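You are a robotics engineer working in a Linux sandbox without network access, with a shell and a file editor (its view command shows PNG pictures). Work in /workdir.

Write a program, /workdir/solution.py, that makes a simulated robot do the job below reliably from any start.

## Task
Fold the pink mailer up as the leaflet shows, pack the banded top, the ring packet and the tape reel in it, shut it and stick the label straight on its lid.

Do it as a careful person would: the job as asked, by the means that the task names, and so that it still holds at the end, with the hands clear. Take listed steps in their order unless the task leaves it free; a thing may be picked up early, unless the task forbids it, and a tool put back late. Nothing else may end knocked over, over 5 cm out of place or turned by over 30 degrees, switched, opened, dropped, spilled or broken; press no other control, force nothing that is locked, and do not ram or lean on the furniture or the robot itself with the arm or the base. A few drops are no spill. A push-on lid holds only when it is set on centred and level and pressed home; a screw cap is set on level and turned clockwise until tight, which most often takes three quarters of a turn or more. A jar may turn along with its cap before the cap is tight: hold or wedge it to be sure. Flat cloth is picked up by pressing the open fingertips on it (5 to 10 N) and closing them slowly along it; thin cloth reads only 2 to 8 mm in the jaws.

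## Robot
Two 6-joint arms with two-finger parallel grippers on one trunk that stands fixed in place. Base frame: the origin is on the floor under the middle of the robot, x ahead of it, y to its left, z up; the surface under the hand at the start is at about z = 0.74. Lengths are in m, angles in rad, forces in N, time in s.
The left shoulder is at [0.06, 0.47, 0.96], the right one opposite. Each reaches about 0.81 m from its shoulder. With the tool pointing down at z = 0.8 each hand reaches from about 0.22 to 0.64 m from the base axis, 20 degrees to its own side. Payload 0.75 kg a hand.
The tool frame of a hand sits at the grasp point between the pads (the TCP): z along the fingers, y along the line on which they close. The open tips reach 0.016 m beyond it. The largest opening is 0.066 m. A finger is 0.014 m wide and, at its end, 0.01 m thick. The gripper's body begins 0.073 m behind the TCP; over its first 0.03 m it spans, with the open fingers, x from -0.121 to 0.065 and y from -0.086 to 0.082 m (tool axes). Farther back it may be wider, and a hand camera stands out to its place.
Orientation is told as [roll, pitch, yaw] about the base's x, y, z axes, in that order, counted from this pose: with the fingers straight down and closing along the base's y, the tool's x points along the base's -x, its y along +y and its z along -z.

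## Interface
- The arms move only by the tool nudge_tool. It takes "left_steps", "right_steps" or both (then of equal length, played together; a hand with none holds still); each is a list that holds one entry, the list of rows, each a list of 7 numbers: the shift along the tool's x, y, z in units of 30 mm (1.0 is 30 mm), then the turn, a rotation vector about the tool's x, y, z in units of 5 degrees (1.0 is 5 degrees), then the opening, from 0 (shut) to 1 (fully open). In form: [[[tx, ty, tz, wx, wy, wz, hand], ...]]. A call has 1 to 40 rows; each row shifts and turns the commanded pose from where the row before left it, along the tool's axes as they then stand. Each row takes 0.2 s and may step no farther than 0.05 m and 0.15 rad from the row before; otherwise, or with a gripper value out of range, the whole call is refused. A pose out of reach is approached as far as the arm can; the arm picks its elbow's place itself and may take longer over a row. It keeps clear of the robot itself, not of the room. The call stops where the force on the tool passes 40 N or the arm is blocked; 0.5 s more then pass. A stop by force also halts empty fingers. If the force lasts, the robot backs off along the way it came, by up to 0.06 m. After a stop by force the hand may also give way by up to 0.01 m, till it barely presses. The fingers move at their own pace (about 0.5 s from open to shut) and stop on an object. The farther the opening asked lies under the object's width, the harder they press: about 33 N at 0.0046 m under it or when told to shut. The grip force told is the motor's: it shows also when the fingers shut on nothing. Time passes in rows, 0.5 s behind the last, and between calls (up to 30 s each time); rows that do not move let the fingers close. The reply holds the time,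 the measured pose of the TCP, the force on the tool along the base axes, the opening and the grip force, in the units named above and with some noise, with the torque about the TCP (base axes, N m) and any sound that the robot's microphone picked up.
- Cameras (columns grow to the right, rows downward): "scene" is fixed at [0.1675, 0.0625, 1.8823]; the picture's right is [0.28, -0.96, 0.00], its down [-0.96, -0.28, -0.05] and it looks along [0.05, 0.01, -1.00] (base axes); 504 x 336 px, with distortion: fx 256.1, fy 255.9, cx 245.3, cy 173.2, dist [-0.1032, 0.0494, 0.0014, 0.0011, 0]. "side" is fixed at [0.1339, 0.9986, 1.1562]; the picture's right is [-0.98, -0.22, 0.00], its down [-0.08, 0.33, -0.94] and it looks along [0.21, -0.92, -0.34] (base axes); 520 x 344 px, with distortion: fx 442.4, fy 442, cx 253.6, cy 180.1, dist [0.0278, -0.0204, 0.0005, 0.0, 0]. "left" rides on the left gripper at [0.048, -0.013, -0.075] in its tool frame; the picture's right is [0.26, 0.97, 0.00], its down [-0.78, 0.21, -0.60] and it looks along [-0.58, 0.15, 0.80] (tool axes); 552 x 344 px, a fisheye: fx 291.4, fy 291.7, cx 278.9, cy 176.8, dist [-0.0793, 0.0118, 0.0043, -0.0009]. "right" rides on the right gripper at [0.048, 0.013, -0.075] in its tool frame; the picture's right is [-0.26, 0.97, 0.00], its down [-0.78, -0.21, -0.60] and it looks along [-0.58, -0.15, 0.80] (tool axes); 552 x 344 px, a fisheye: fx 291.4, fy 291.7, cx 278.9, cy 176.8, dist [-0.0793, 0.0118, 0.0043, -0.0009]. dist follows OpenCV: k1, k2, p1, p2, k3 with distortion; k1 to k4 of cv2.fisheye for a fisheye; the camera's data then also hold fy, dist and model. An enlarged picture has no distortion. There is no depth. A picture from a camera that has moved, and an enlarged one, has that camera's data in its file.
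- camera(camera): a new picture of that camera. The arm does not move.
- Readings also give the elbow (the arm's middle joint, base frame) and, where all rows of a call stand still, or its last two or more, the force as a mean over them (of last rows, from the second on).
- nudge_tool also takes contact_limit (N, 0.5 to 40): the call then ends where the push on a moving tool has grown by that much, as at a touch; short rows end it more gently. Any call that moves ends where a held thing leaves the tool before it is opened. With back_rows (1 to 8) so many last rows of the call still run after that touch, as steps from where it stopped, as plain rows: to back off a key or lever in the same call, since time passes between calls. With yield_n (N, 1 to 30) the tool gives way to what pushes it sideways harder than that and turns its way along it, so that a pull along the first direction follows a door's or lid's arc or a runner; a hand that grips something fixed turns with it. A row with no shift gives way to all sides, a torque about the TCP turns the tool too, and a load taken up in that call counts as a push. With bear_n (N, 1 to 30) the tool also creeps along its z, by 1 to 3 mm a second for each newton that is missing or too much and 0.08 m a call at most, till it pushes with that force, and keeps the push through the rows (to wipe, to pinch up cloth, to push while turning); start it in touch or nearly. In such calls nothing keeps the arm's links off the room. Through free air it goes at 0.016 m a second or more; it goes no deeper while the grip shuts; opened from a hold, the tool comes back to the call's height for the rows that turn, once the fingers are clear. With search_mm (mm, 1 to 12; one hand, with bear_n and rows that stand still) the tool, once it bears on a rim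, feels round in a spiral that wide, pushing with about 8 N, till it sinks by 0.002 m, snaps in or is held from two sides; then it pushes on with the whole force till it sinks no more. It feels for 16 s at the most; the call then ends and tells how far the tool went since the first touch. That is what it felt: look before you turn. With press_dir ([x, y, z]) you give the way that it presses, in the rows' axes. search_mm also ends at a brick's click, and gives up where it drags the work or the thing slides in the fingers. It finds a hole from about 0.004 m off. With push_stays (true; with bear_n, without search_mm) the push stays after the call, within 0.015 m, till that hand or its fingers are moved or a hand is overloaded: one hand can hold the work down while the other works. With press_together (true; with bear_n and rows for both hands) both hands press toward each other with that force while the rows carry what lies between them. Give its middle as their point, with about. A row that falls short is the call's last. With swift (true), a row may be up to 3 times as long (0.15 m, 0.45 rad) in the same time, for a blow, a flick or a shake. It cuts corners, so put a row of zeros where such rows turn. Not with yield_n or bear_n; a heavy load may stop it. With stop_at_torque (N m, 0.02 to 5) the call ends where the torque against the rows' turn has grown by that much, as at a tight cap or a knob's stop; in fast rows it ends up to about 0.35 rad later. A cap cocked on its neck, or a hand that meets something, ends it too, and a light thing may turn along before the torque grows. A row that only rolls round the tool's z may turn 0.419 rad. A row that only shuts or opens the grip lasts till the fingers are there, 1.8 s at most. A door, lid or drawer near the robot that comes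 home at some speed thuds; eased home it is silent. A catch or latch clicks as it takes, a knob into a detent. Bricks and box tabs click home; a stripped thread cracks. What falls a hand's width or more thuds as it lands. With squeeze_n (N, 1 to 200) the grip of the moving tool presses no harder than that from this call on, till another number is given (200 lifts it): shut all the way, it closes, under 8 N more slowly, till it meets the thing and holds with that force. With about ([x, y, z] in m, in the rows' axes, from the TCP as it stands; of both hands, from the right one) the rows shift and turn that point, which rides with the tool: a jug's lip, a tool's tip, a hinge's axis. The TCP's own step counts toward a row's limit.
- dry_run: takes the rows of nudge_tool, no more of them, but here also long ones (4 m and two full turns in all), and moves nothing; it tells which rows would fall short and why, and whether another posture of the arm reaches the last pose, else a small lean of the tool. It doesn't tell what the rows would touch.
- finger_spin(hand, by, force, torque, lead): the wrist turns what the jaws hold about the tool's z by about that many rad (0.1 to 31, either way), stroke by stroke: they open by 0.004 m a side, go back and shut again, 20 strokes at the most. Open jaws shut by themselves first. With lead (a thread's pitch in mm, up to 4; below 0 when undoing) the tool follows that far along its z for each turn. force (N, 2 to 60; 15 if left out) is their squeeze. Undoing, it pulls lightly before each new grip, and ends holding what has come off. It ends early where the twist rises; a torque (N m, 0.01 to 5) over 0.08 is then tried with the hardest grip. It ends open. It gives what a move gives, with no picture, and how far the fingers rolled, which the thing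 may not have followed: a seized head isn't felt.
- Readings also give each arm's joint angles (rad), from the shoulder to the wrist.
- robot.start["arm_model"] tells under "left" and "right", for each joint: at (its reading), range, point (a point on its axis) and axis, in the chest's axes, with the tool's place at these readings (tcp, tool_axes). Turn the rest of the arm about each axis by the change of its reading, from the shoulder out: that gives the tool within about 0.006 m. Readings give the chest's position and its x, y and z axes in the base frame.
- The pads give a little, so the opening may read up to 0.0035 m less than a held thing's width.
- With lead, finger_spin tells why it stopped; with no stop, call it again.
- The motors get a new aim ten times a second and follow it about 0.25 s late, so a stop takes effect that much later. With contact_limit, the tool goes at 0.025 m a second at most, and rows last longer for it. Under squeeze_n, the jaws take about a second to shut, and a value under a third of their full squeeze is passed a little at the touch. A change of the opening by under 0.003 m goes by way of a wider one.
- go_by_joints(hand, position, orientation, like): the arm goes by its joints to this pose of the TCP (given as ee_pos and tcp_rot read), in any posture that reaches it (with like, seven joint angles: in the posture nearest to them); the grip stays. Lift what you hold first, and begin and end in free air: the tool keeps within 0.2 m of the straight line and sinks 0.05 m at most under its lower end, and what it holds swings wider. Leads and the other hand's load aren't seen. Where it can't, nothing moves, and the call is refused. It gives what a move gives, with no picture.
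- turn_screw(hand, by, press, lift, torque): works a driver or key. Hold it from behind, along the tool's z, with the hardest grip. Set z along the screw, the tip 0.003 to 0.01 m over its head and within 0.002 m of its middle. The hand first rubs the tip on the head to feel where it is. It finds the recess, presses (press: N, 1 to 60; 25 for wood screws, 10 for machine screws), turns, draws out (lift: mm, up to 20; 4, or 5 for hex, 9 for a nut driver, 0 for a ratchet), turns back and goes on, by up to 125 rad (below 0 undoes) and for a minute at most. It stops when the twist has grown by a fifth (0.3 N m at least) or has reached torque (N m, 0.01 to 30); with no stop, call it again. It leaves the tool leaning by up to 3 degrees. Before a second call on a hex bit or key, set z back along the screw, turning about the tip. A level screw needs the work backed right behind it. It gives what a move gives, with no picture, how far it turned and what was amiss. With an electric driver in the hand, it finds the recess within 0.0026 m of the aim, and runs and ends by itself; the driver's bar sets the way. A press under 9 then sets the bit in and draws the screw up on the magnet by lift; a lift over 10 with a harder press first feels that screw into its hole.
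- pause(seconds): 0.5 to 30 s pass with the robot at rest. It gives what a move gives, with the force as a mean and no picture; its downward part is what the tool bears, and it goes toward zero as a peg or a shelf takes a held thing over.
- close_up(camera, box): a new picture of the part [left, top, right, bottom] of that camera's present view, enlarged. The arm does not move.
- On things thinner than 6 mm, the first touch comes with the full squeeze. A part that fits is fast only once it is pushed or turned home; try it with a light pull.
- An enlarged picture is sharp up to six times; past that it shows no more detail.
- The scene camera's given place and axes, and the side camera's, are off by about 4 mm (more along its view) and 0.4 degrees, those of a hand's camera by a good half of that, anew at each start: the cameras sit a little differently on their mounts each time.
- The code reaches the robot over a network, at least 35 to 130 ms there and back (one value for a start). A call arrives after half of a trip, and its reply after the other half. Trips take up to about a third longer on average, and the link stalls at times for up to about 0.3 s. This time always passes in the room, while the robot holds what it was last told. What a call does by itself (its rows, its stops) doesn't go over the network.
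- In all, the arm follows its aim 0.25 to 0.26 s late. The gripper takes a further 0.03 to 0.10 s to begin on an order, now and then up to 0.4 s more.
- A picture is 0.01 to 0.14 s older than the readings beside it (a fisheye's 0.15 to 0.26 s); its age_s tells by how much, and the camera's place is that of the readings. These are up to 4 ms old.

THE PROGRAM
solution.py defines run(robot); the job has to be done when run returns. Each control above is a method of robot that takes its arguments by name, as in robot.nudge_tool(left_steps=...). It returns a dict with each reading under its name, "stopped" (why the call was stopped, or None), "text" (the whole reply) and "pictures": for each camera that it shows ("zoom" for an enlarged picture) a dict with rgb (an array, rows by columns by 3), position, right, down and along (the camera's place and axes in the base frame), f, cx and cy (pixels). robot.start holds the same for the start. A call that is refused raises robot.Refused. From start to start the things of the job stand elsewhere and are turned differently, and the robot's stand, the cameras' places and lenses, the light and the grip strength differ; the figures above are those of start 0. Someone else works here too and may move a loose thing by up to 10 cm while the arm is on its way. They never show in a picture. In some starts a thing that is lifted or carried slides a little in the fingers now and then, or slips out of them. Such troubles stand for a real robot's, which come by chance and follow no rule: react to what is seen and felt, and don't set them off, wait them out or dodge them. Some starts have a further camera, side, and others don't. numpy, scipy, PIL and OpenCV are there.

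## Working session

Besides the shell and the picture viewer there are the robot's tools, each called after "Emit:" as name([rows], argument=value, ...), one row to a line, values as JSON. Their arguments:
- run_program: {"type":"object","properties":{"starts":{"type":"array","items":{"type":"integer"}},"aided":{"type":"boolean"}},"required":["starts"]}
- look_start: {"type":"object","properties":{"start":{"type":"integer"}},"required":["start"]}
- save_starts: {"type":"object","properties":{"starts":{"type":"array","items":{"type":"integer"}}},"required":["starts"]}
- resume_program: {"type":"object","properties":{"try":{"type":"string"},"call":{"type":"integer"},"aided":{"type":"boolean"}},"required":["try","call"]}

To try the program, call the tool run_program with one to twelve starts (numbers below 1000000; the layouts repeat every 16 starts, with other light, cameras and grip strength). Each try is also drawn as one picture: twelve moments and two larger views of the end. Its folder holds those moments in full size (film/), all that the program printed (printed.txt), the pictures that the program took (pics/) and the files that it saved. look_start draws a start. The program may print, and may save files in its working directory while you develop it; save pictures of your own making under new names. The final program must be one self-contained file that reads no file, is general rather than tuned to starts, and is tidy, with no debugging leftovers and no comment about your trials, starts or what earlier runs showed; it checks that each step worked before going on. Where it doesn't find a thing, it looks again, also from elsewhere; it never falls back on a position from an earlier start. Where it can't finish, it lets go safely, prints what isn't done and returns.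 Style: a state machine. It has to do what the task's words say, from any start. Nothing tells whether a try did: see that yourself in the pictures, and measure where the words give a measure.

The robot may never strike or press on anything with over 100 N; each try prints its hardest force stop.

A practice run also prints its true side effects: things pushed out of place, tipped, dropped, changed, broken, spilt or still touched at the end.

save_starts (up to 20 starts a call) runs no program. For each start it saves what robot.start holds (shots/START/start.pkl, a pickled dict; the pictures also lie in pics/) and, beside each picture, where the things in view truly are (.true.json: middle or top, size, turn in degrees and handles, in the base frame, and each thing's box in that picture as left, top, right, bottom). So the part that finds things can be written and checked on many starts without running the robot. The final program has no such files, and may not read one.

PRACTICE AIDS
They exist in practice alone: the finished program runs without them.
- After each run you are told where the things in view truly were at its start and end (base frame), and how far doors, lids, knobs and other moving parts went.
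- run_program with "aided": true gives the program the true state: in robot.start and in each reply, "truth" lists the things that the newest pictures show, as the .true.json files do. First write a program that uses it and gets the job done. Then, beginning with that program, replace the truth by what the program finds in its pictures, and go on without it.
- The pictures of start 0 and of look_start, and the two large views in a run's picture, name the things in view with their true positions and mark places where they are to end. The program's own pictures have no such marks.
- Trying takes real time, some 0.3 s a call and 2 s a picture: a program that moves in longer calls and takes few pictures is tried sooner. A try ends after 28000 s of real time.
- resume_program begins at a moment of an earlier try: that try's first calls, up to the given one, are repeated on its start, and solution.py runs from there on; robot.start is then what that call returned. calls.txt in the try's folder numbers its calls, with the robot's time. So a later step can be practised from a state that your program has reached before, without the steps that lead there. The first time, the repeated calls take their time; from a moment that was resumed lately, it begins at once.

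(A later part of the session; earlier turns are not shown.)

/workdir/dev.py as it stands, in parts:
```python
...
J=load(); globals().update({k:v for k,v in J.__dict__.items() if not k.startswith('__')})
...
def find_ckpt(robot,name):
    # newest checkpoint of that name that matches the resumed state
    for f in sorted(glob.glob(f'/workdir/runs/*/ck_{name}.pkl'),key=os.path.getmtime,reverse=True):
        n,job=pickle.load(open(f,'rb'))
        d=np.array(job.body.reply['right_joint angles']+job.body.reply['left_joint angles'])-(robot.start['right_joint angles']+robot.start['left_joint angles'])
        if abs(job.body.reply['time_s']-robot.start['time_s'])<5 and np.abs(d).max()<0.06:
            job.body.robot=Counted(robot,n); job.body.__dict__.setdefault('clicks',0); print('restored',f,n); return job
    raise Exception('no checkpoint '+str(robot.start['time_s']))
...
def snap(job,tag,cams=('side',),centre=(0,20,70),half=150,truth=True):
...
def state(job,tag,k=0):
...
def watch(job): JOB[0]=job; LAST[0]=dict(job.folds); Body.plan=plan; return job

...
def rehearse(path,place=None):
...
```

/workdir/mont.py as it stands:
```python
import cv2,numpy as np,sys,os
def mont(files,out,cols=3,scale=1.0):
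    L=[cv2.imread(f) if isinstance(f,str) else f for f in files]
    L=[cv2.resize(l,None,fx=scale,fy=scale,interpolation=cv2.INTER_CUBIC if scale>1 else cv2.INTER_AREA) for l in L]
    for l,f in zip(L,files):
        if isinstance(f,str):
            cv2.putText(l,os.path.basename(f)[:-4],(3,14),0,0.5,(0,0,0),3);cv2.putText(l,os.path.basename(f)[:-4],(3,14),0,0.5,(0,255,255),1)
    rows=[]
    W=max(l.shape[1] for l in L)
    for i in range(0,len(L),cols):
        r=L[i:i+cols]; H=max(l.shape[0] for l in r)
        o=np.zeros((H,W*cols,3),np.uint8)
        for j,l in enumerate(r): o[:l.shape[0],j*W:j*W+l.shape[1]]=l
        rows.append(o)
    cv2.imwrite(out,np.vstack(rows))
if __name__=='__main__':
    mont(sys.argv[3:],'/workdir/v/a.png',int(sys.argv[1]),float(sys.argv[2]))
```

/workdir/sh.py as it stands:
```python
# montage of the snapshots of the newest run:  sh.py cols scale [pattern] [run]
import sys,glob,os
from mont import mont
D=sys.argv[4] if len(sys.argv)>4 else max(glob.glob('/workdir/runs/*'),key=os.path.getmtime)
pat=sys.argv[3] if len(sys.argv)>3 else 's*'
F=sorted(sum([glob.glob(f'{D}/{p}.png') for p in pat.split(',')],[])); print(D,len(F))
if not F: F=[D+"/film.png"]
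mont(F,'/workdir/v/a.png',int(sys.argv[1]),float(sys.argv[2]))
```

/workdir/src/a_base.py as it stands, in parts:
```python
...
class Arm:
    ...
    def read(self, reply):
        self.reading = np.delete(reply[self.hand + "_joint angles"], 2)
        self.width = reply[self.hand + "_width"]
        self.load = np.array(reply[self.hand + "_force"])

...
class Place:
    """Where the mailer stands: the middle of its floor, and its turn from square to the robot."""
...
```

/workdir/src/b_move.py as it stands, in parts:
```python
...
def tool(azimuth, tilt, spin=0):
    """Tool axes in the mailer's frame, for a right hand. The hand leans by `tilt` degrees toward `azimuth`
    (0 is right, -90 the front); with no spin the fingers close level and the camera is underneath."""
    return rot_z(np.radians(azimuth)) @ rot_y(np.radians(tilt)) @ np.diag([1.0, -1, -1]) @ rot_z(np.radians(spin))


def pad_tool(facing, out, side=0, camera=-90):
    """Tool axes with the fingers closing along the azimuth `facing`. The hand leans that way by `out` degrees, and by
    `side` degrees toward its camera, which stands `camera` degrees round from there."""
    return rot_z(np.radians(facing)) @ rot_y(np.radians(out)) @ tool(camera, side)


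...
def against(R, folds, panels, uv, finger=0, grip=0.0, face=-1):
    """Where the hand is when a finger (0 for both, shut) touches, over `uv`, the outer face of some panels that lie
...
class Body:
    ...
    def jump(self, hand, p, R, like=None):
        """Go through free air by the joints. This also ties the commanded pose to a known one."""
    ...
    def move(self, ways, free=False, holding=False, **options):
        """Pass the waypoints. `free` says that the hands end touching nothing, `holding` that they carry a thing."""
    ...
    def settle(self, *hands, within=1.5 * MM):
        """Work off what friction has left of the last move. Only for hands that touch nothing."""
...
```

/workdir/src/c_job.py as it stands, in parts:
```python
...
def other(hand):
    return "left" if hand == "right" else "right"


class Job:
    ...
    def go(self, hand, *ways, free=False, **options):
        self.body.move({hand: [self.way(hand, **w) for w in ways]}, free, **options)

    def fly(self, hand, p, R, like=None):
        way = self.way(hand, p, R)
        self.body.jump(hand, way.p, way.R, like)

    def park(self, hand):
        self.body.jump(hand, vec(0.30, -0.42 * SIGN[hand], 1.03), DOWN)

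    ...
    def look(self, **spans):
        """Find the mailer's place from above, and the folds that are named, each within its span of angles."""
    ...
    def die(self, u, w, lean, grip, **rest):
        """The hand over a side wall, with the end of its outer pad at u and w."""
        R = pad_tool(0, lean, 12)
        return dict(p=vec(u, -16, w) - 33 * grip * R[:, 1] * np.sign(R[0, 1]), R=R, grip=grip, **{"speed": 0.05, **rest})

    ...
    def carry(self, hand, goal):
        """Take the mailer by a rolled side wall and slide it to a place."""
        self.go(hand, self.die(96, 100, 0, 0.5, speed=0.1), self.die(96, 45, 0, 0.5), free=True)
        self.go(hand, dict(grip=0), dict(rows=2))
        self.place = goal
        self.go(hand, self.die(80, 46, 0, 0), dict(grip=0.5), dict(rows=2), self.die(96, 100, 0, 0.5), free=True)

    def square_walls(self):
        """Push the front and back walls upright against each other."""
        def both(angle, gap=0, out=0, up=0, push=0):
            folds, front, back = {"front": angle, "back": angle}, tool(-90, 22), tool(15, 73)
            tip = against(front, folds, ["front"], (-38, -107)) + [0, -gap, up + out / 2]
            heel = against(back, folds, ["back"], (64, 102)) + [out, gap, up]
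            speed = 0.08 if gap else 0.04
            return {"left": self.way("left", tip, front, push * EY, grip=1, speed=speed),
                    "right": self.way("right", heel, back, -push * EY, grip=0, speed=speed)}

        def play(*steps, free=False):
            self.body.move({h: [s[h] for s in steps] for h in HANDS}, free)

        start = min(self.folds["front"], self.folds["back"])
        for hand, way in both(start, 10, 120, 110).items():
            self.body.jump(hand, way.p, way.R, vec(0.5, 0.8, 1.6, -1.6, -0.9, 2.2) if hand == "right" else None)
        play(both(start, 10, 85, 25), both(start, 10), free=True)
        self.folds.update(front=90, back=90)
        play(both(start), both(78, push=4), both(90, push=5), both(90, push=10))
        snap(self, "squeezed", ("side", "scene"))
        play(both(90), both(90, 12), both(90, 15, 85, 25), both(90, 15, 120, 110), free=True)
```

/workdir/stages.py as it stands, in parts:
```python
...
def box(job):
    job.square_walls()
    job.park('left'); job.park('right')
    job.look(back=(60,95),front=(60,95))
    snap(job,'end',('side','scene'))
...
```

Emit:
resume_program(try="062_start5", call=251, aided=true)

```text
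start 5: the program ran to its end; ended at 513 s after 12 calls; force stops 0; side effects: none; picture: runs/063_start5/film.png
truly, at the start (base frame, m): pink mailer middle [0.334, 0.048, 0.741], turned -101.0 degrees; banded top middle [0.447, 0.372, 0.757], turned -83.0 degrees; pink mailer inside top [0.338, 0.047, 0.743], turned -101.0 degrees; ring packet middle [0.372, 0.389, 0.757], turned -95.0 degrees; tape reel middle [0.304, 0.341, 0.757], turned -87.0 degrees; label middle [0.325, -0.325, 0.815], turned -90.0 degrees; small green board middle [0.378, 0.369, 0.744], turned -87.0 degrees; pink mailer left inner wall middle [0.373, 0.243, 0.741], turned to 0.0 degrees (shut 90.0, open 0.0); pink mailer left wall top middle [0.365, 0.205, 0.741], turned to 0.0 degrees (shut 90.0, open 0.0); pink mailer right outer wall middle [0.31, -0.07, 0.741], turned to -0.0 degrees (shut 90.0, open 0.0); pink mailer right front ear middle [0.232, -0.035, 0.741], turned to -0.0 degrees (shut 90.0, open 0.0); pink mailer right wall top middle [0.302, -0.109, 0.741], turned to 0.0 degrees (shut 90.0, open 0.0); pink mailer front wall middle [0.25, 0.065, 0.741], turned to -0.0 degrees (shut 90.0, open 0.0); pink mailer left outer wall middle [0.357, 0.166, 0.741], turned to -0.0 degrees (shut 90.0, open 0.0); pink mailer right back ear middle [0.396, -0.068, 0.741], turned to 0.0 degrees (shut 90.0, open 0.0); pink mailer right inner wall middle [0.295, -0.147, 0.741], turned to 0.0 degrees (shut 90.0, open 0.0)
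truly, at the end (base frame, m): pink mailer middle [0.386, 0.079, 0.741], turned -116.0 degrees; banded top middle [0.447, 0.372, 0.757], turned -83.0 degrees; pink mailer inside top [0.39, 0.077, 0.743], turned -116.0 degrees; ring packet middle [0.372, 0.389, 0.757], turned -95.0 degrees; tape reel middle [0.304, 0.341, 0.757], turned -87.0 degrees; label middle [0.325, -0.325, 0.815], turned -90.0 degrees; label feeder middle [0.365, -0.325, 0.777], turned -90.0 degrees; small green board middle [0.378, 0.369, 0.744], turned -87.0 degrees; pink mailer left wall top middle [0.422, 0.151, 0.815], turned to 85.1 degrees (shut 90.0, open 0.0); pink mailer left front ear middle [0.388, 0.167, 0.781], turned to 89.2 degrees (shut 90.0, open 0.0); skirt on a hanger middle [0.548, -0.725, 1.092], turned -178.0 degrees; pink mailer left outer wall middle [0.423, 0.154, 0.778], turned to 89.4 degrees (shut 90.0, open 0.0); pink mailer left inner wall middle [0.42, 0.148, 0.78], turned to 94.4 degrees (shut 90.0, open 0.0); pink mailer left lid wing middle [0.502, 0.132, 0.856], turned to 0.8 degrees (shut 90.0, open 0.0); pink mailer front wall middle [0.334, 0.105, 0.776], turned to 74.7 degrees (shut 90.0, open 0.0); pink mailer left back ear middle [0.455, 0.134, 0.781], turned to 89.2 degrees (shut 90.0, open 0.0)
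truly, parts that move: pink mailer left inner wall turns from 90 (shut) to 0 (open) degrees: 0 at the start, 0 to 110.1 on the way, 94.4 at the end; pink mailer left wall top turns from 90 (shut) to 0 (open) degrees: 0 at the start, 0 to 105.9 on the way, 85.1 at the end; pink mailer right outer wall turns from 90 (shut) to 0 (open) degrees: -0 at the start, -0.2 to 90 on the way, 89.4 at the end; pink mailer right front ear turns from 90 (shut) to 0 (open) degrees: -0 at the start, -0 to 89.5 on the way, 89.2 at the end; pink mailer right wall top turns from 90 (shut) to 0 (open) degrees: 0 at the start, 0 to 105.6 on the way, 85 at the end; pink mailer front wall turns from 90 (shut) to 0 (open) degrees: -0 at the start, -0 to 74.8 on the way, 74.7 at the end; pink mailer left outer wall turns from 90 (shut) to 0 (open) degrees: -0 at the start, -0 to 91 on the way, 89.4 at the end; pink mailer right back ear turns from 90 (shut) to 0 (open) degrees: 0 at the start, 0 to 89.5 on the way, 89.2 at the end
restored /workdir/runs/062_start5/ck_right.pkl 251
[257] 01 squeezed: L[ 30 -41 59] e[-8 16 0] F[ -7 -10 2] w66 R[75 65 48] e[11 5 -6] F[ 2 14 -8] w0  BW=75 FW=75 L=-1 RBE=89 RFE=89 RIW=94 RLW=1 ROW=89 RWT=85 ltab u82.7 w8.8 rtab u75.6 w0.9 | box [-32  36  25] yaw -40.3 tilt 22
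  look [ 25.   31.1 -25.7] 143 {'back': '73.1+-0.2', 'front': '807.7+-1.0'}
[263] 02 end:   FW=75 LBE=89 LFE=89 LIW=94 LLW=1 LOW=89 LWT=85 ltab u75.8 w0.9 rtab u75.6 w0.9 | box [-1 -2  1] yaw -0.7 tilt 0
== checkpoint box: call 263, t=512.2
```

```bash
cd /workdir; python sh.py 2 0.9
```

```text
/workdir/runs/063_start5 4
```

View /workdir/v/a.png

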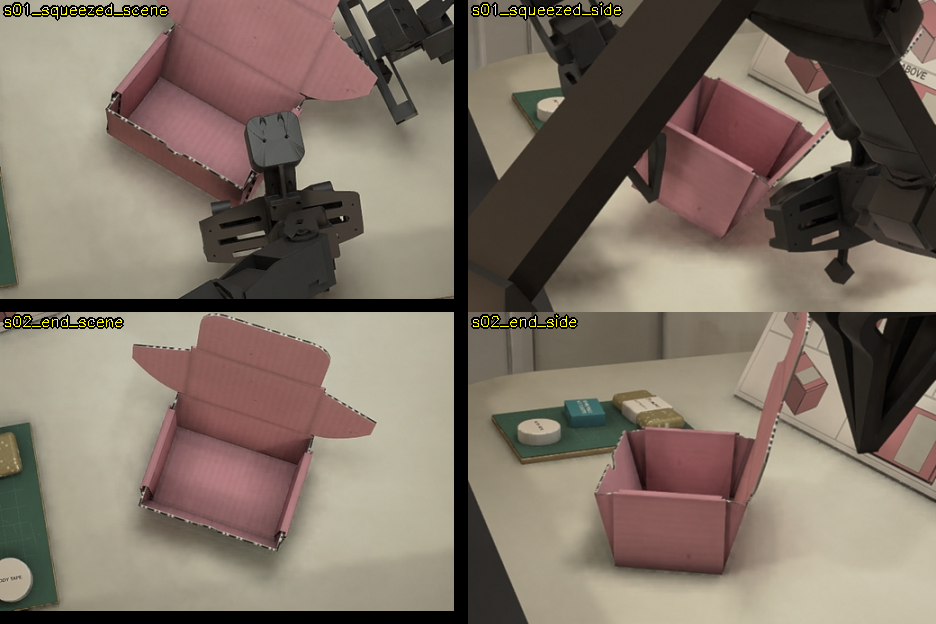

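```bash
cd /workdir; python - <<'E'
s=open('src/c_job.py').read()
a=s.index('    def square_walls')
s=s[:a]+'''    def square_walls(self):
        """Push the front and back walls upright against each other."""
        def both(angle, gap=0, up=0, push=0):
            folds, front, back = {"front": angle, "back": angle}, tool(-90, 45), tool(90, 72)
            tip = against(front, folds, ["front"], (0, -108)) + [0, -gap, up]
            heel = against(back, folds, ["back"], (0, 108)) + [0, gap, up]
            speed = 0.08 if gap else 0.04
            return {"left": self.way("left", tip, front, push * EY, grip=1, speed=speed),
                    "right": self.way("right", heel, back, -push * EY, grip=1, speed=speed)}

        def play(*steps, free=False):
            self.body.move({h: [s[h] for s in steps] for h in HANDS}, free)

        start = min(self.folds["front"], self.folds["back"])
        for hand, way in both(start, 70, 110).items():
            self.body.jump(hand, way.p, way.R, vec(0.5, 0.8, 1.6, -1.6, -0.9, 2.2))
        play(both(start, 10), free=True)
        self.body.settle(*HANDS)
        self.folds.update(front=90, back=90)
        play(both(start), both(75, push=3))
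        for f in (6, 10, 14, 18, 22):
            play(both(80, push=f))
            snap(self, "squeezed")
        play(both(80), both(80, 12), both(80, 70, 110), free=True)
'''
s=s.replace('''        self.place = goal
        self.go(hand, self.die(80, 46, 0, 0), dict(grip=0.5), dict(rows=2), self.die(96, 100, 0, 0.5), free=True)
''','''        path = [Place(*x) for x in np.linspace(self.place.x, goal.x, 5)[1:]]
        self.place = goal
        self.go(hand, *[self.die(80, 46, 0, 0, place=place) for place in path], dict(grip=0.5), dict(rows=2),
                self.die(96, 100, 0, 0.5), free=True)
''')
open('src/c_job.py','w').write(s)
s=open('stages.py').read()
s=s.replace('''    job.square_walls()
''','''    job.fly('right',vec(110,-16,160),pad_tool(0,0,12))
    job.carry('right',Place(0.39,0.02,np.radians(-70))); job.park('right')
    job.look(back=(50,95),front=(50,95))
    job.square_walls()
''')
open('stages.py','w').write(s)
E
cat > r.py <<'E'
from stages import *
import stages
job=rehearse('runs/062_start5/ck_right.pkl'); stages.snap=J.snap
box(job); print([a.aim for a in job.arms.values()])
E
python r.py
```

```text
  [3] near: r:fing-right top=-1 r:fing-right front ear=1 r:fing-right inner=2 r:fing-right outer=2
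  [4] near: r:fing-right outer=-1 r:rail-right wing=-1 r:fing-right inner=-0 r:fing-right top=-0 r:fing-right front ear=0 r:fing-right back ear=6
[10] squeezed: L[ 0 -66 58] e[0 0 0] F[-4 3 0] w67 R[ 0 64 59] e[0 0 0] F[-6 0 2] w67 
[11] squeezed: L[ 0 -66 58] e[0 0 0] F[-4 3 0] w68 R[ 0 64 59] e[0 0 0] F[-6 0 2] w68 
[12] squeezed: L[ 0 -66 58] e[0 0 0] F[-4 3 0] w69 R[ 0 64 59] e[0 0 0] F[-6 0 2] w69 
[13] squeezed: L[ 0 -66 58] e[0 0 0] F[-4 3 0] w70 R[ 0 64 59] e[0 0 0] F[-6 0 2] w70 
[14] squeezed: L[ 0 -66 58] e[0 0 0] F[-4 3 0] w70 R[ 0 64 59] e[0 0 0] F[-6 0 2] w70 
[17] end:  
[array([ 0.205, -0.383,  1.988, -0.   ,  1.52 ,  0.205]), array([ 0.206, -0.384,  1.987, -0.   ,  1.52 ,  0.206])]
```

Emit:
resume_program(try="062_start5", call=251, aided=true)

```text
start 5: the program ran to its end; ended at 534 s after 29 calls; force stops 0; side effects: none; picture: runs/064_start5/film.png
truly, at the start (base frame, m): pink mailer middle [0.334, 0.048, 0.741], turned -101.0 degrees; banded top middle [0.447, 0.372, 0.757], turned -83.0 degrees; pink mailer inside top [0.338, 0.047, 0.743], turned -101.0 degrees; ring packet middle [0.372, 0.389, 0.757], turned -95.0 degrees; tape reel middle [0.304, 0.341, 0.757], turned -87.0 degrees; label middle [0.325, -0.325, 0.815], turned -90.0 degrees; small green board middle [0.378, 0.369, 0.744], turned -87.0 degrees; pink mailer left inner wall middle [0.373, 0.243, 0.741], turned to 0.0 degrees (shut 90.0, open 0.0); pink mailer left wall top middle [0.365, 0.205, 0.741], turned to 0.0 degrees (shut 90.0, open 0.0); pink mailer right outer wall middle [0.31, -0.07, 0.741], turned to -0.0 degrees (shut 90.0, open 0.0); pink mailer right front ear middle [0.232, -0.035, 0.741], turned to -0.0 degrees (shut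 90.0, open 0.0); pink mailer right wall top middle [0.302, -0.109, 0.741], turned to 0.0 degrees (shut 90.0, open 0.0); pink mailer front wall middle [0.25, 0.065, 0.741], turned to -0.0 degrees (shut 90.0, open 0.0); pink mailer left outer wall middle [0.357, 0.166, 0.741], turned to -0.0 degrees (shut 90.0, open 0.0); pink mailer right back ear middle [0.396, -0.068, 0.741], turned to 0.0 degrees (shut 90.0, open 0.0); pink mailer right inner wall middle [0.295, -0.147, 0.741], turned to 0.0 degrees (shut 90.0, open 0.0)
truly, at the end (base frame, m): pink mailer middle [0.37, 0.021, 0.785], turned -165.0 degrees; banded top middle [0.447, 0.372, 0.757], turned -83.0 degrees; pink mailer inside top [0.371, 0.018, 0.783], turned -165.0 degrees; ring packet middle [0.372, 0.389, 0.757], turned -95.0 degrees; tape reel middle [0.304, 0.341, 0.757], turned -87.0 degrees; label middle [0.325, -0.325, 0.815], turned -90.0 degrees; label feeder middle [0.365, -0.325, 0.777], turned -90.0 degrees; small green board middle [0.378, 0.369, 0.744], turned -87.0 degrees; pink mailer tuck flap middle [0.426, -0.194, 0.743], turned to -0.3 degrees (shut 90.0, open 0.0); skirt on a hanger middle [0.548, -0.725, 1.092], turned -178.0 degrees; pink mailer right lid wing middle [0.31, -0.14, 0.742], turned to -0.3 degrees (shut 90.0, open 0.0); pink mailer right wall top middle [0.309, -0.063, 0.818], turned to 85.2 degrees (shut 90.0, open 0.0); pink mailer lid middle [0.406, -0.117, 0.742], turned to 0.6 degrees (shut 90.0, open 0.0); pink mailer right front ear middle [0.297, -0.016, 0.842], turned to 89.0 degrees (shut 90.0, open 0.0)
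truly, parts that move: pink mailer left inner wall turns from 90 (shut) to 0 (open) degrees: 0 at the start, 0 to 94.4 on the way, 94.3 at the end; pink mailer left wall top turns from 90 (shut) to 0 (open) degrees: 0 at the start, 0 to 85.1 on the way, 85.1 at the end; pink mailer right outer wall turns from 90 (shut) to 0 (open) degrees: -0 at the start, -0 to 89.7 on the way, 89.2 at the end; pink mailer right front ear turns from 90 (shut) to 0 (open) degrees: -0 at the start, -0 to 89.3 on the way, 89 at the end; pink mailer right wall top turns from 90 (shut) to 0 (open) degrees: 0 at the start, 0 to 85.5 on the way, 85.2 at the end; pink mailer front wall turns from 90 (shut) to 0 (open) degrees: -0 at the start, -0 to 66.6 on the way, 66.6 at the end; pink mailer left outer wall turns from 90 (shut) to 0 (open) degrees: -0 at the start, -0 to 89.2 on the way, 89.2 at the end; pink mailer right back ear turns from 90 (shut) to 0 (open) degrees: 0 at the start, 0 to 89.3 on the way, 89 at the end
restored /workdir/runs/062_start5/ck_right.pkl 251
  [254] near: r:fing-right top=-1 r:fing-right front ear=1 r:fing-right inner=2 r:fing-right outer=2
  [255] near: r:fing-right outer=-1 r:rail-right wing=-1 r:fing-right inner=-0 r:fing-right top=-0 r:fing-right front ear=0 r:fing-right back ear=6
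  look [ 0.1 -4.4  2.3] 275 {'back': '64.0+-0.2', 'front': '66.2+-0.4'}
[266] 01 squeezed: L[ 6 -60 63] e[6 6 5] F[ 2 -6 3] w66 R[ 8 44 63] e[ 8 -20 5] F[-3 0 -6] w66  BW=64 FW=67 LBE=89 LFE=89 LIW=94 LOW=89 LWT=85 RIW=94 ROW=89 RWT=85 ltab u75.6 w0.9 rtab u75.6 w0.9 | box [ 17 -13  45] yaw -7.3 tilt 64
[268] 02 squeezed: L[ 9 -57 65] e[ 9 10 7] F[ 2 -5 3] w66 R[13 32 65] e[ 13 -32 7] F[-6 -2 -6] w66  BW=64 FW=67 LBE=89 LFE=89 LIW=94 LOW=89 LWT=85 RIW=94 ROW=89 RWT=85 ltab u75.6 w0.9 rtab u75.6 w0.9 | box [ 17 -13  45] yaw -7.3 tilt 64
[270] 03 squeezed: L[ 12 -54 66] e[12 12 8] F[ 1 -4 2] w66 R[20 19 67] e[ 20 -45 8] F[ 1 0 -5] w66  BW=64 FW=67 LFE=89 LIW=94 LOW=89 LWT=85 RFE=89 RIW=94 ROW=89 RWT=85 ltab u75.6 w0.9 rtab u75.6 w0.9 | box [ 17 -13  45] yaw -7.3 tilt 64
[272] 04 squeezed: L[ 15 -51 68] e[15 15 10] F[ 2 -4 1] w66 R[24 8 70] e[ 24 -56 12] F[-3 -1 -4] w66  BW=64 FW=67 LFE=89 LIW=94 LOW=89 LWT=85 RFE=89 RIW=94 ROW=89 RWT=85 ltab u75.6 w0.9 rtab u75.6 w0.9 | box [ 17 -13  45] yaw -7.3 tilt 64
[274] 05 squeezed: L[ 17 -47 72] e[17 19 13] F[ 0 -2 1] w66 R[30 -3 72] e[ 30 -67 14] F[ 0 1 -2] w66  BW=64 FW=67 LFE=89 LIW=94 LOW=89 RBE=89 RFE=89 RIW=94 ROW=89 RWT=85 ltab u75.6 w0.9 rtab u75.6 w0.9 | box [ 17 -13  45] yaw -7.3 tilt 64
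  look [ -4.2 -38.7  -8.7] 215 {'back': '69.3+-0.1', 'front': '80.9+-0.3'}
[280] 06 end:   L=1 RFE=89 RWT=85 ltab u75.6 w0.9 rtab u75.6 w0.9 | box [  5 -47  45] yaw 1.4 tilt 64
== checkpoint box: call 280, t=533.4
```

```bash
cd /workdir; python sh.py 3 0.7
```

```text
/workdir/runs/064_start5 7
```

View /workdir/v/a.png

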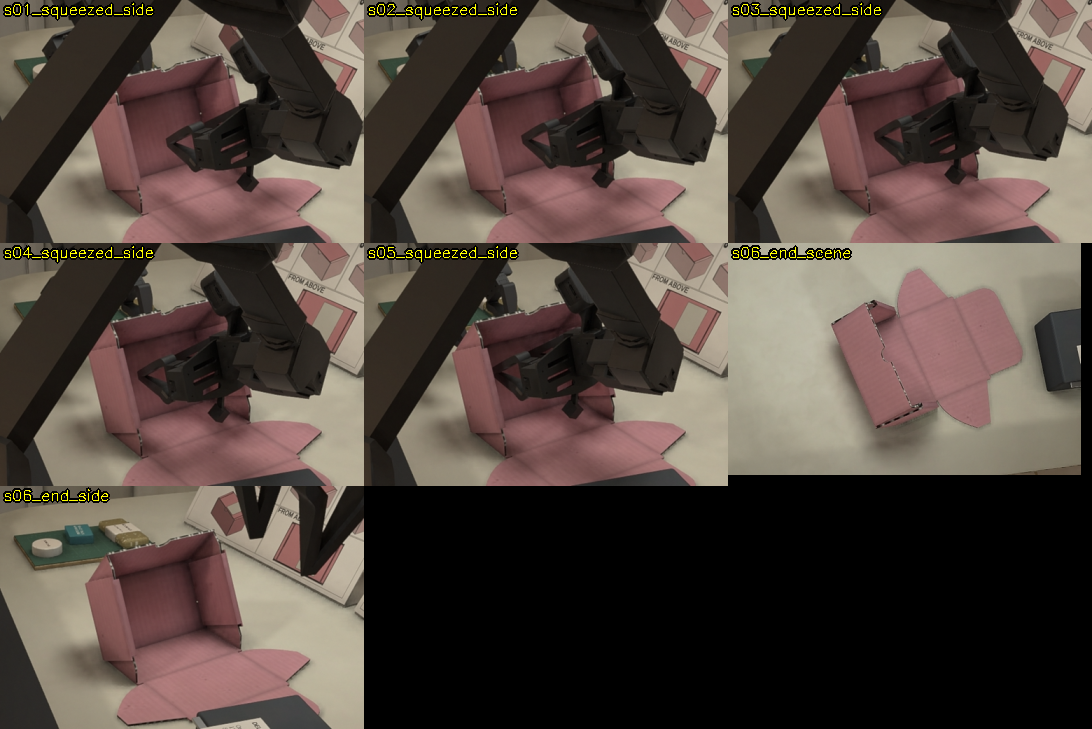

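```bash
cd /workdir; python - <<'E'
s=open('src/c_job.py').read()
s=s.replace('''[0, -gap, up]
            heel''','''[0, -gap / 2, up]
            heel''')
s=s.replace("both(start, 70, 110).items()","both(start, 150, 120).items()").replace("        play(both(start, 10), free=True)\n","        play(both(start, 90, 30), both(start, 14), free=True)\n")
s=s.replace("both(80, 12), both(80, 70, 110), free","both(80, 14), both(80, 90, 30), both(80, 150, 120), free")
open('src/c_job.py','w').write(s)
E
python r.py
```

```text
  [3] near: r:fing-right top=-1 r:fing-right front ear=1 r:fing-right inner=2 r:fing-right outer=2
  [4] near: r:fing-right outer=-1 r:rail-right wing=-1 r:fing-right inner=-0 r:fing-right top=-0 r:fing-right front ear=0 r:fing-right back ear=6
[10] squeezed: L[ 0 -66 58] e[0 0 0] F[-4 3 0] w67 R[ 0 64 59] e[0 0 0] F[-6 0 2] w67 
[11] squeezed: L[ 0 -66 58] e[0 0 0] F[-4 3 0] w68 R[ 0 64 59] e[0 0 0] F[-6 0 2] w68 
[12] squeezed: L[ 0 -66 58] e[0 0 0] F[-4 3 0] w69 R[ 0 64 59] e[0 0 0] F[-6 0 2] w69 
[13] squeezed: L[ 0 -66 58] e[0 0 0] F[-4 3 0] w70 R[ 0 64 59] e[0 0 0] F[-6 0 2] w70 
[14] squeezed: L[ 0 -66 58] e[0 0 0] F[-4 3 0] w70 R[ 0 64 59] e[0 0 0] F[-6 0 2] w70 
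[17] end:  
[array([ 0.205, -0.383,  1.988, -0.   ,  1.52 ,  0.205]), array([ 0.206, -0.384,  1.987, -0.   ,  1.52 ,  0.206])]
```

Emit:
resume_program(try="062_start5", call=251, aided=true)

```text
start 5: the program ran to its end; ended at 534 s after 26 calls; force stops 0; side effects: none; picture: runs/065_start5/film.png
truly, at the start (base frame, m): pink mailer middle [0.334, 0.048, 0.741], turned -101.0 degrees; banded top middle [0.447, 0.372, 0.757], turned -83.0 degrees; pink mailer inside top [0.338, 0.047, 0.743], turned -101.0 degrees; ring packet middle [0.372, 0.389, 0.757], turned -95.0 degrees; tape reel middle [0.304, 0.341, 0.757], turned -87.0 degrees; label middle [0.325, -0.325, 0.815], turned -90.0 degrees; small green board middle [0.378, 0.369, 0.744], turned -87.0 degrees; pink mailer left inner wall middle [0.373, 0.243, 0.741], turned to 0.0 degrees (shut 90.0, open 0.0); pink mailer left wall top middle [0.365, 0.205, 0.741], turned to 0.0 degrees (shut 90.0, open 0.0); pink mailer right outer wall middle [0.31, -0.07, 0.741], turned to -0.0 degrees (shut 90.0, open 0.0); pink mailer right front ear middle [0.232, -0.035, 0.741], turned to -0.0 degrees (shut 90.0, open 0.0); pink mailer right wall top middle [0.302, -0.109, 0.741], turned to 0.0 degrees (shut 90.0, open 0.0); pink mailer front wall middle [0.25, 0.065, 0.741], turned to -0.0 degrees (shut 90.0, open 0.0); pink mailer left outer wall middle [0.357, 0.166, 0.741], turned to -0.0 degrees (shut 90.0, open 0.0); pink mailer right back ear middle [0.396, -0.068, 0.741], turned to 0.0 degrees (shut 90.0, open 0.0); pink mailer right inner wall middle [0.295, -0.147, 0.741], turned to 0.0 degrees (shut 90.0, open 0.0)
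truly, at the end (base frame, m): pink mailer middle [0.386, 0.02, 0.741], turned -157.0 degrees; banded top middle [0.447, 0.372, 0.757], turned -83.0 degrees; pink mailer inside top [0.388, 0.016, 0.743], turned -157.0 degrees; ring packet middle [0.372, 0.389, 0.757], turned -95.0 degrees; tape reel middle [0.304, 0.341, 0.757], turned -87.0 degrees; label middle [0.325, -0.325, 0.815], turned -90.0 degrees; label feeder middle [0.365, -0.325, 0.777], turned -90.0 degrees; small green board middle [0.378, 0.369, 0.744], turned -87.0 degrees; pink mailer tuck flap middle [0.434, -0.095, 0.927], turned to 0.0 degrees (shut 90.0, open 0.0); pink mailer right lid wing middle [0.331, -0.105, 0.852], turned to -0.7 degrees (shut 90.0, open 0.0); skirt on a hanger middle [0.548, -0.725, 1.092], turned -178.0 degrees; pink mailer lid middle [0.422, -0.067, 0.853], turned to -1.2 degrees (shut 90.0, open 0.0); pink mailer front wall middle [0.362, 0.076, 0.776], turned to 70.8 degrees (shut 90.0, open 0.0)
truly, parts that move: pink mailer left inner wall turns from 90 (shut) to 0 (open) degrees: 0 at the start, 0 to 94.4 on the way, 94.4 at the end; pink mailer left wall top turns from 90 (shut) to 0 (open) degrees: 0 at the start, 0 to 85.1 on the way, 85 at the end; pink mailer right outer wall turns from 90 (shut) to 0 (open) degrees: -0 at the start, -0 to 89.7 on the way, 89.3 at the end; pink mailer right front ear turns from 90 (shut) to 0 (open) degrees: -0 at the start, -0 to 89.3 on the way, 89.1 at the end; pink mailer right wall top turns from 90 (shut) to 0 (open) degrees: 0 at the start, 0 to 85.5 on the way, 85.1 at the end; pink mailer front wall turns from 90 (shut) to 0 (open) degrees: -0 at the start, -0 to 70.8 on the way, 70.8 at the end; pink mailer left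 outer wall turns from 90 (shut) to 0 (open) degrees: -0 at the start, -0 to 89.3 on the way, 89.3 at the end; pink mailer right back ear turns from 90 (shut) to 0 (open) degrees: 0 at the start, 0 to 89.3 on the way, 89.1 at the end
restored /workdir/runs/062_start5/ck_right.pkl 251
  [254] near: r:fing-right top=-1 r:fing-right front ear=1 r:fing-right inner=2 r:fing-right outer=2
  [255] near: r:fing-right outer=-1 r:rail-right wing=-1 r:fing-right inner=-0 r:fing-right top=-0 r:fing-right front ear=0 r:fing-right back ear=6
  look [-0.4 -3.8  1.8] 277 {'back': '64.1+-0.2', 'front': '66.1+-0.4'}
[263] 01 squeezed: L[ 4 -62 60] e[4 4 2] F[ 2 -7 2] w66 R[ 4 49 63] e[ 4 -15 5] F[-10 0 -7] w66  BW=68 FW=67 LBE=89 LFE=89 LIW=94 LOW=89 RBE=89 RFE=89 RIW=94 ltab u75.8 w0.9 rtab u75.8 w0.9 | box [  7 -18  63] yaw 1.2 tilt 6
[265] 02 squeezed: L[ 6 -61 60] e[6 5 2] F[ 1 -3 3] w66 R[ 7 43 64] e[ 7 -21 5] F[-4 1 -6] w66  BW=68 FW=67 LBE=89 LFE=89 LIW=94 LOW=89 RBE=89 RFE=89 RIW=94 ltab u75.8 w0.9 rtab u75.8 w0.9 | box [  9 -21  69] yaw 2.2 tilt 6
[267] 03 squeezed: L[ 9 -58 63] e[9 8 4] F[ 1 -7 2] w66 R[13 34 64] e[ 13 -30 5] F[-9 4 -7] w66  BW=68 FW=67 LBE=89 LFE=89 LIW=94 LOW=89 RBE=89 RFE=89 RIW=94 ROW=89 ltab u75.8 w0.9 rtab u75.8 w0.9 | box [ 15 -24  77] yaw 1.2 tilt 7
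[269] 04 squeezed: L[ 9 -56 65] e[ 9 10 6] F[ 1 -11 3] w66 R[14 31 65] e[ 14 -32 6] F[-4 6 -6] w66  BW=68 FW=69 LBE=89 LFE=89 LIW=94 LOW=89 RBE=89 RFE=89 RIW=94 ROW=89 ltab u75.8 w0.9 rtab u75.8 w0.9 | box [ 16 -23  80] yaw 0.2 tilt 6
[271] 05 squeezed: L[ 13 -52 67] e[13 14 9] F[ 0 -6 1] w66 R[19 18 69] e[ 19 -46 10] F[ 1 6 -5] w66  BW=69 FW=71 LBE=89 LFE=89 LIW=94 LOW=89 RBE=89 RFE=89 RIW=94 ROW=89 ltab u75.8 w0.9 rtab u75.8 w0.9 | box [ 19 -17  85] yaw 0.2 tilt 1
  look [ 1.2 -2.1  0.4] 274 {'back': '68.0+-0.2', 'front': '71.9+-0.4'}
[277] 06 end:   FW=71 L=-1 RLW=-1 ltab u75.6 w0.9 rtab u75.6 w0.9 | box [ 2 -7  1] yaw 0.8 tilt 0
== checkpoint box: call 277, t=533.9
```

```bash
cd /workdir; grep -v near runs/056_start5/printed.txt | grep -v joints | cut -c1-250 | tail -32; for r in 05[0-8]; do :; done; grep -h "upright" runs/05*/printed.txt | cut -c1-220
```

```text
  [88] left hand out of reach, approached as far as the arm can: row 6 (row 6: the arm would meet the robot's body; short by 0.005 m and 0.017 rad)
== checkpoint tip: call 102, t=164.7
  look [0.8 5.8 2.1] 249 {'back': '27.5+-0.7'}
  [112] STOP stopped in row 4 (right hand): the held thing left the tool; the commanded pose is now the measured one
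  look [ 1.8 -5.5 -1.7] 279 {'back': '85.3+-0.1', 'front': '14.1+-2.8'}
== checkpoint back: call 119, t=219.9
  look [-8.3 -1.9 -0.5] 208 {}
  look [ 0.1 -0.6  0. ] 148 {'front': '15.9+-0.7'}
  look [ 2.5 -0.2  1.2] 377 {'back': '75.0+-0.1', 'front': '78.5+-0.2'}
== checkpoint walls: call 138, t=274.9
[143] 01 ear: L[-141 2 7] e[1 2 1] F[ 0 -2 20] w66 R[75 24 21] e[ 4 3 -1] F[ 6 -3 4] w0  BW=84 LBE=-3 LFE=-1 LIW=16 LOW=3 LWT=3 RBE=111 RFE=-1 | box [-7 -6  6] yaw -0.7 tilt 3
[147] 02 ear: L[-142 2 6] e[1 2 0] F[ 0 -2 21] w66 R[ 78 -18 19] e[ 2 0 -2] F[ 5 -4 4] w0  FW=89 LBE=-3 LFE=-1 LIW=16 LOW=2 LWT=3 RBE=58 RFE=107 | box [-7 -5  4] yaw 0.3 tilt 2
[154] 03 rears:   LFE=-1 LIW=16 LLW=1 LWT=3 | box [-6 -3  2] yaw 0.3 tilt 0
  look [ 2.4 -1.1 -0.3] 404 {'back': '77.6+-0.1', 'front': '78.9+-0.2'}
[162] 04 ear: L[-77 23 20] e[-7 3 -1] F[-6 -4 5] w0 R[139 0 5] e[-2 2 -1] F[ 4 -3 20] w66  BW=84 LBE=110 LFE=-1 LOW=1 LWT=1 RBE=58 RFE=56 ROW=3 RWT=1 | box [-7 -7  6] yaw 1.6 tilt 3
[166] 05 ear: L[-78 -17 19] e[-3 1 -2] F[-5 -4 3] w0 R[139 0 5] e[-2 2 -1] F[ 3 -3 19] w66  FW=92 LBE=58 LFE=113 LOW=1 LWT=1 RBE=58 RFE=56 ROW=2 RWT=1 | box [-8 -5  4] yaw 0.6 tilt 2
[170] 06 lears: R[139 0 5] e[-2 2 -1] F[ 3 -3 19] w66  BW=74 FW=81 L=1 RBE=58 RFE=56 RWT=1 | box [-8 -6  1] yaw 0.6 tilt 0
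== checkpoint ears: call 170, t=333.2
  look [1.8 1.5 0.9] 270 {}
[177] 07 upright: L[-84 -23 132] e[ 0 -1 -1] F[-9 -8 0] w2 R[140 -3 5] e[-2 2 -1] F[ 1 -2 18] w66  LBE=85 LFE=86 LIW=5 LOW=82 LWT=-1 RBE=58 RFE=56 ROW=6 RWT=1 | box [-6 -7 11] yaw -0.3 tilt 6
[181] 08 raised: L[-180 -26 152] e[ 0 -3 -2] F[ 3 6 -3] w33 R[140 -3 5] e[-2 2 -1] F[ 1 -1 17] w66  LFE=60 LIW=17 LOW=38 LWT=3 RBE=58 RFE=56 RWT=1 | box [-7 -8  2] yaw -0.3 tilt 0
== checkpoint raised: call 181, t=355.9
[184] 09 130: L[-114 -10 62] e[-5 6 1] F[-11 -7 7] w66 R[140 -3 5] e[-2 3 -1] F[ 2 -1 18] w66  LBE=58 LFE=59 LIW=16 LOW=37 LWT=3 RBE=58 RFE=56 RWT=1 | box [-6 -6  1] yaw -0.3 tilt 0
[186] 10 86: L[-95 16 66] e[-30 32 3] F[-27 -10 19] w66 R[153 7 4] e[11 13 -2] F[ 9 -1 22] w66  LBE=60 LFE=62 LIW=16 LOW=43 LWT=-2 RBE=58 RFE=56 RWT=1 | box [7 9 1] yaw -2.3 tilt 0
[188] 11 25: L[-58 -8 59] e[0 8 7] F[-9 -5 7] w59 R[153 7 5] e[11 13 -1] F[ 6 0 22] w66  LBE=110 LFE=112 LIW=-35 LOW=100 LWT=-9 RBE=58 RFE=56 RWT=1 | box [7 9 1] yaw -2.3 tilt 0
[190] 12 0: L[-59 -8 50] e[ 4 8 14] F[-8 -6 14] w43 R[153 8 5] e[11 13 -1] F[ 7 0 20] w66  FW=58 LFE=155 LIW=-42 LOW=114 LWT=-2 RBE=58 RFE=56 RWT=1 | box [7 9 1] yaw -2.3 tilt 0
[192] 13 shut: L[-60 -7 59] e[20 9 37] F[ 5 2 25] w6 R[153 8 5] e[11 13 -1] F[ 5 -1 19] w66  LBE=106 LFE=107 LIW=-6 LOW=99 LWT=-10 RBE=58 RFE=56 RWT=1 | box [6 9 2] yaw -2.3 tilt 0
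[196] 14 end: R[153 8 5] e[11 13 -1] F[ 7 0 20] w66  BW=63 FW=67 RBE=58 RFE=56 RWT=1 | box [6 8 2] yaw -2.3 tilt 0
== checkpoint left: call 196, t=380.2
[177] 07 upright: L[-84 -23 132] e[ 0 -1 -1] F[-9 -8 0] w2 R[140 -3 5] e[-2 2 -1] F[ 1 -2 18] w66  LBE=85 LFE=86 LIW=5 LOW=82 LWT=-1 RBE=58 RFE=56 ROW=6 RWT=1 | box [-6 -7 11] yaw -0.3 tilt 6
```

```bash
cd /workdir; python sh.py 3 0.75 's06*,s07*,s08*,s09*' runs/056_start5
```

```text
runs/056_start5 6
```

View /workdir/v/a.png

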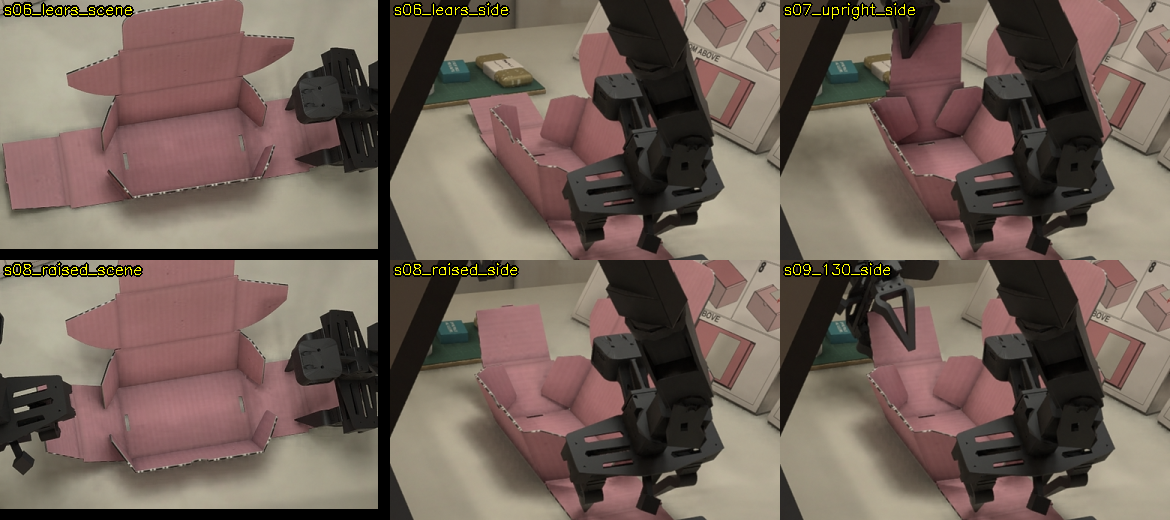

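```bash
cd /workdir; cat > solution.py <<'E'
import sys; sys.path.insert(0,'/workdir')
from stages import *
def run(robot):
    job=watch(find_ckpt(robot,'walls')); job.nocheck=1; J.snap=lambda *a,**k:None
    R=tool(-10,30)
    def at(a,face,h=-110): return against(R,{'front':a},['front'],(35,h),face=face)
    def see(tag):
        job.look(back=(50,110),front=(40,120)); state(job,tag,1)
    def shove(a0,a1,face):
        s=-face
        job.go('right',dict(p=at(a0,face)+[20,-8*s,50],R=R,grip=0,speed=0.15),dict(p=at(a0,face)+[0,-8*s,0]),*[dict(p=at(a,face)) for a in np.linspace(a0,a1,4)],dict(rows=5),free=True)
        snap(job,'held%d'%a1)
        job.go('right',dict(p=at(a0,face)+[0,-8*s,0]),dict(p=at(a0,face)+[120,-8*s,90],speed=0.15),free=True)
        see('after%d'%a1)
    job.fly('right',vec(150,-50,150),R)
    shove(82,58,1); shove(60,95,-1)
    job.go('right',dict(p=at(75,-1)+[20,-8,50],speed=0.15),dict(p=at(75,-1)+[0,-8,0]),*[dict(p=at(a,-1,-100)) for a in np.linspace(80,172,9)],dict(force=-8*EZ),dict(rows=5))
    snap(job,'flat')
    job.go('right',dict(force=0*EZ),*[dict(p=at(a,-1,-100)) for a in np.linspace(165,85,7)],dict(p=at(85,-1)+[120,-8,90],speed=0.15),free=True)
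    see('afterflat')
    shove(100,75,1); shove(92,58,1); shove(65,95,-1)
E
```

```text
(no output)
```

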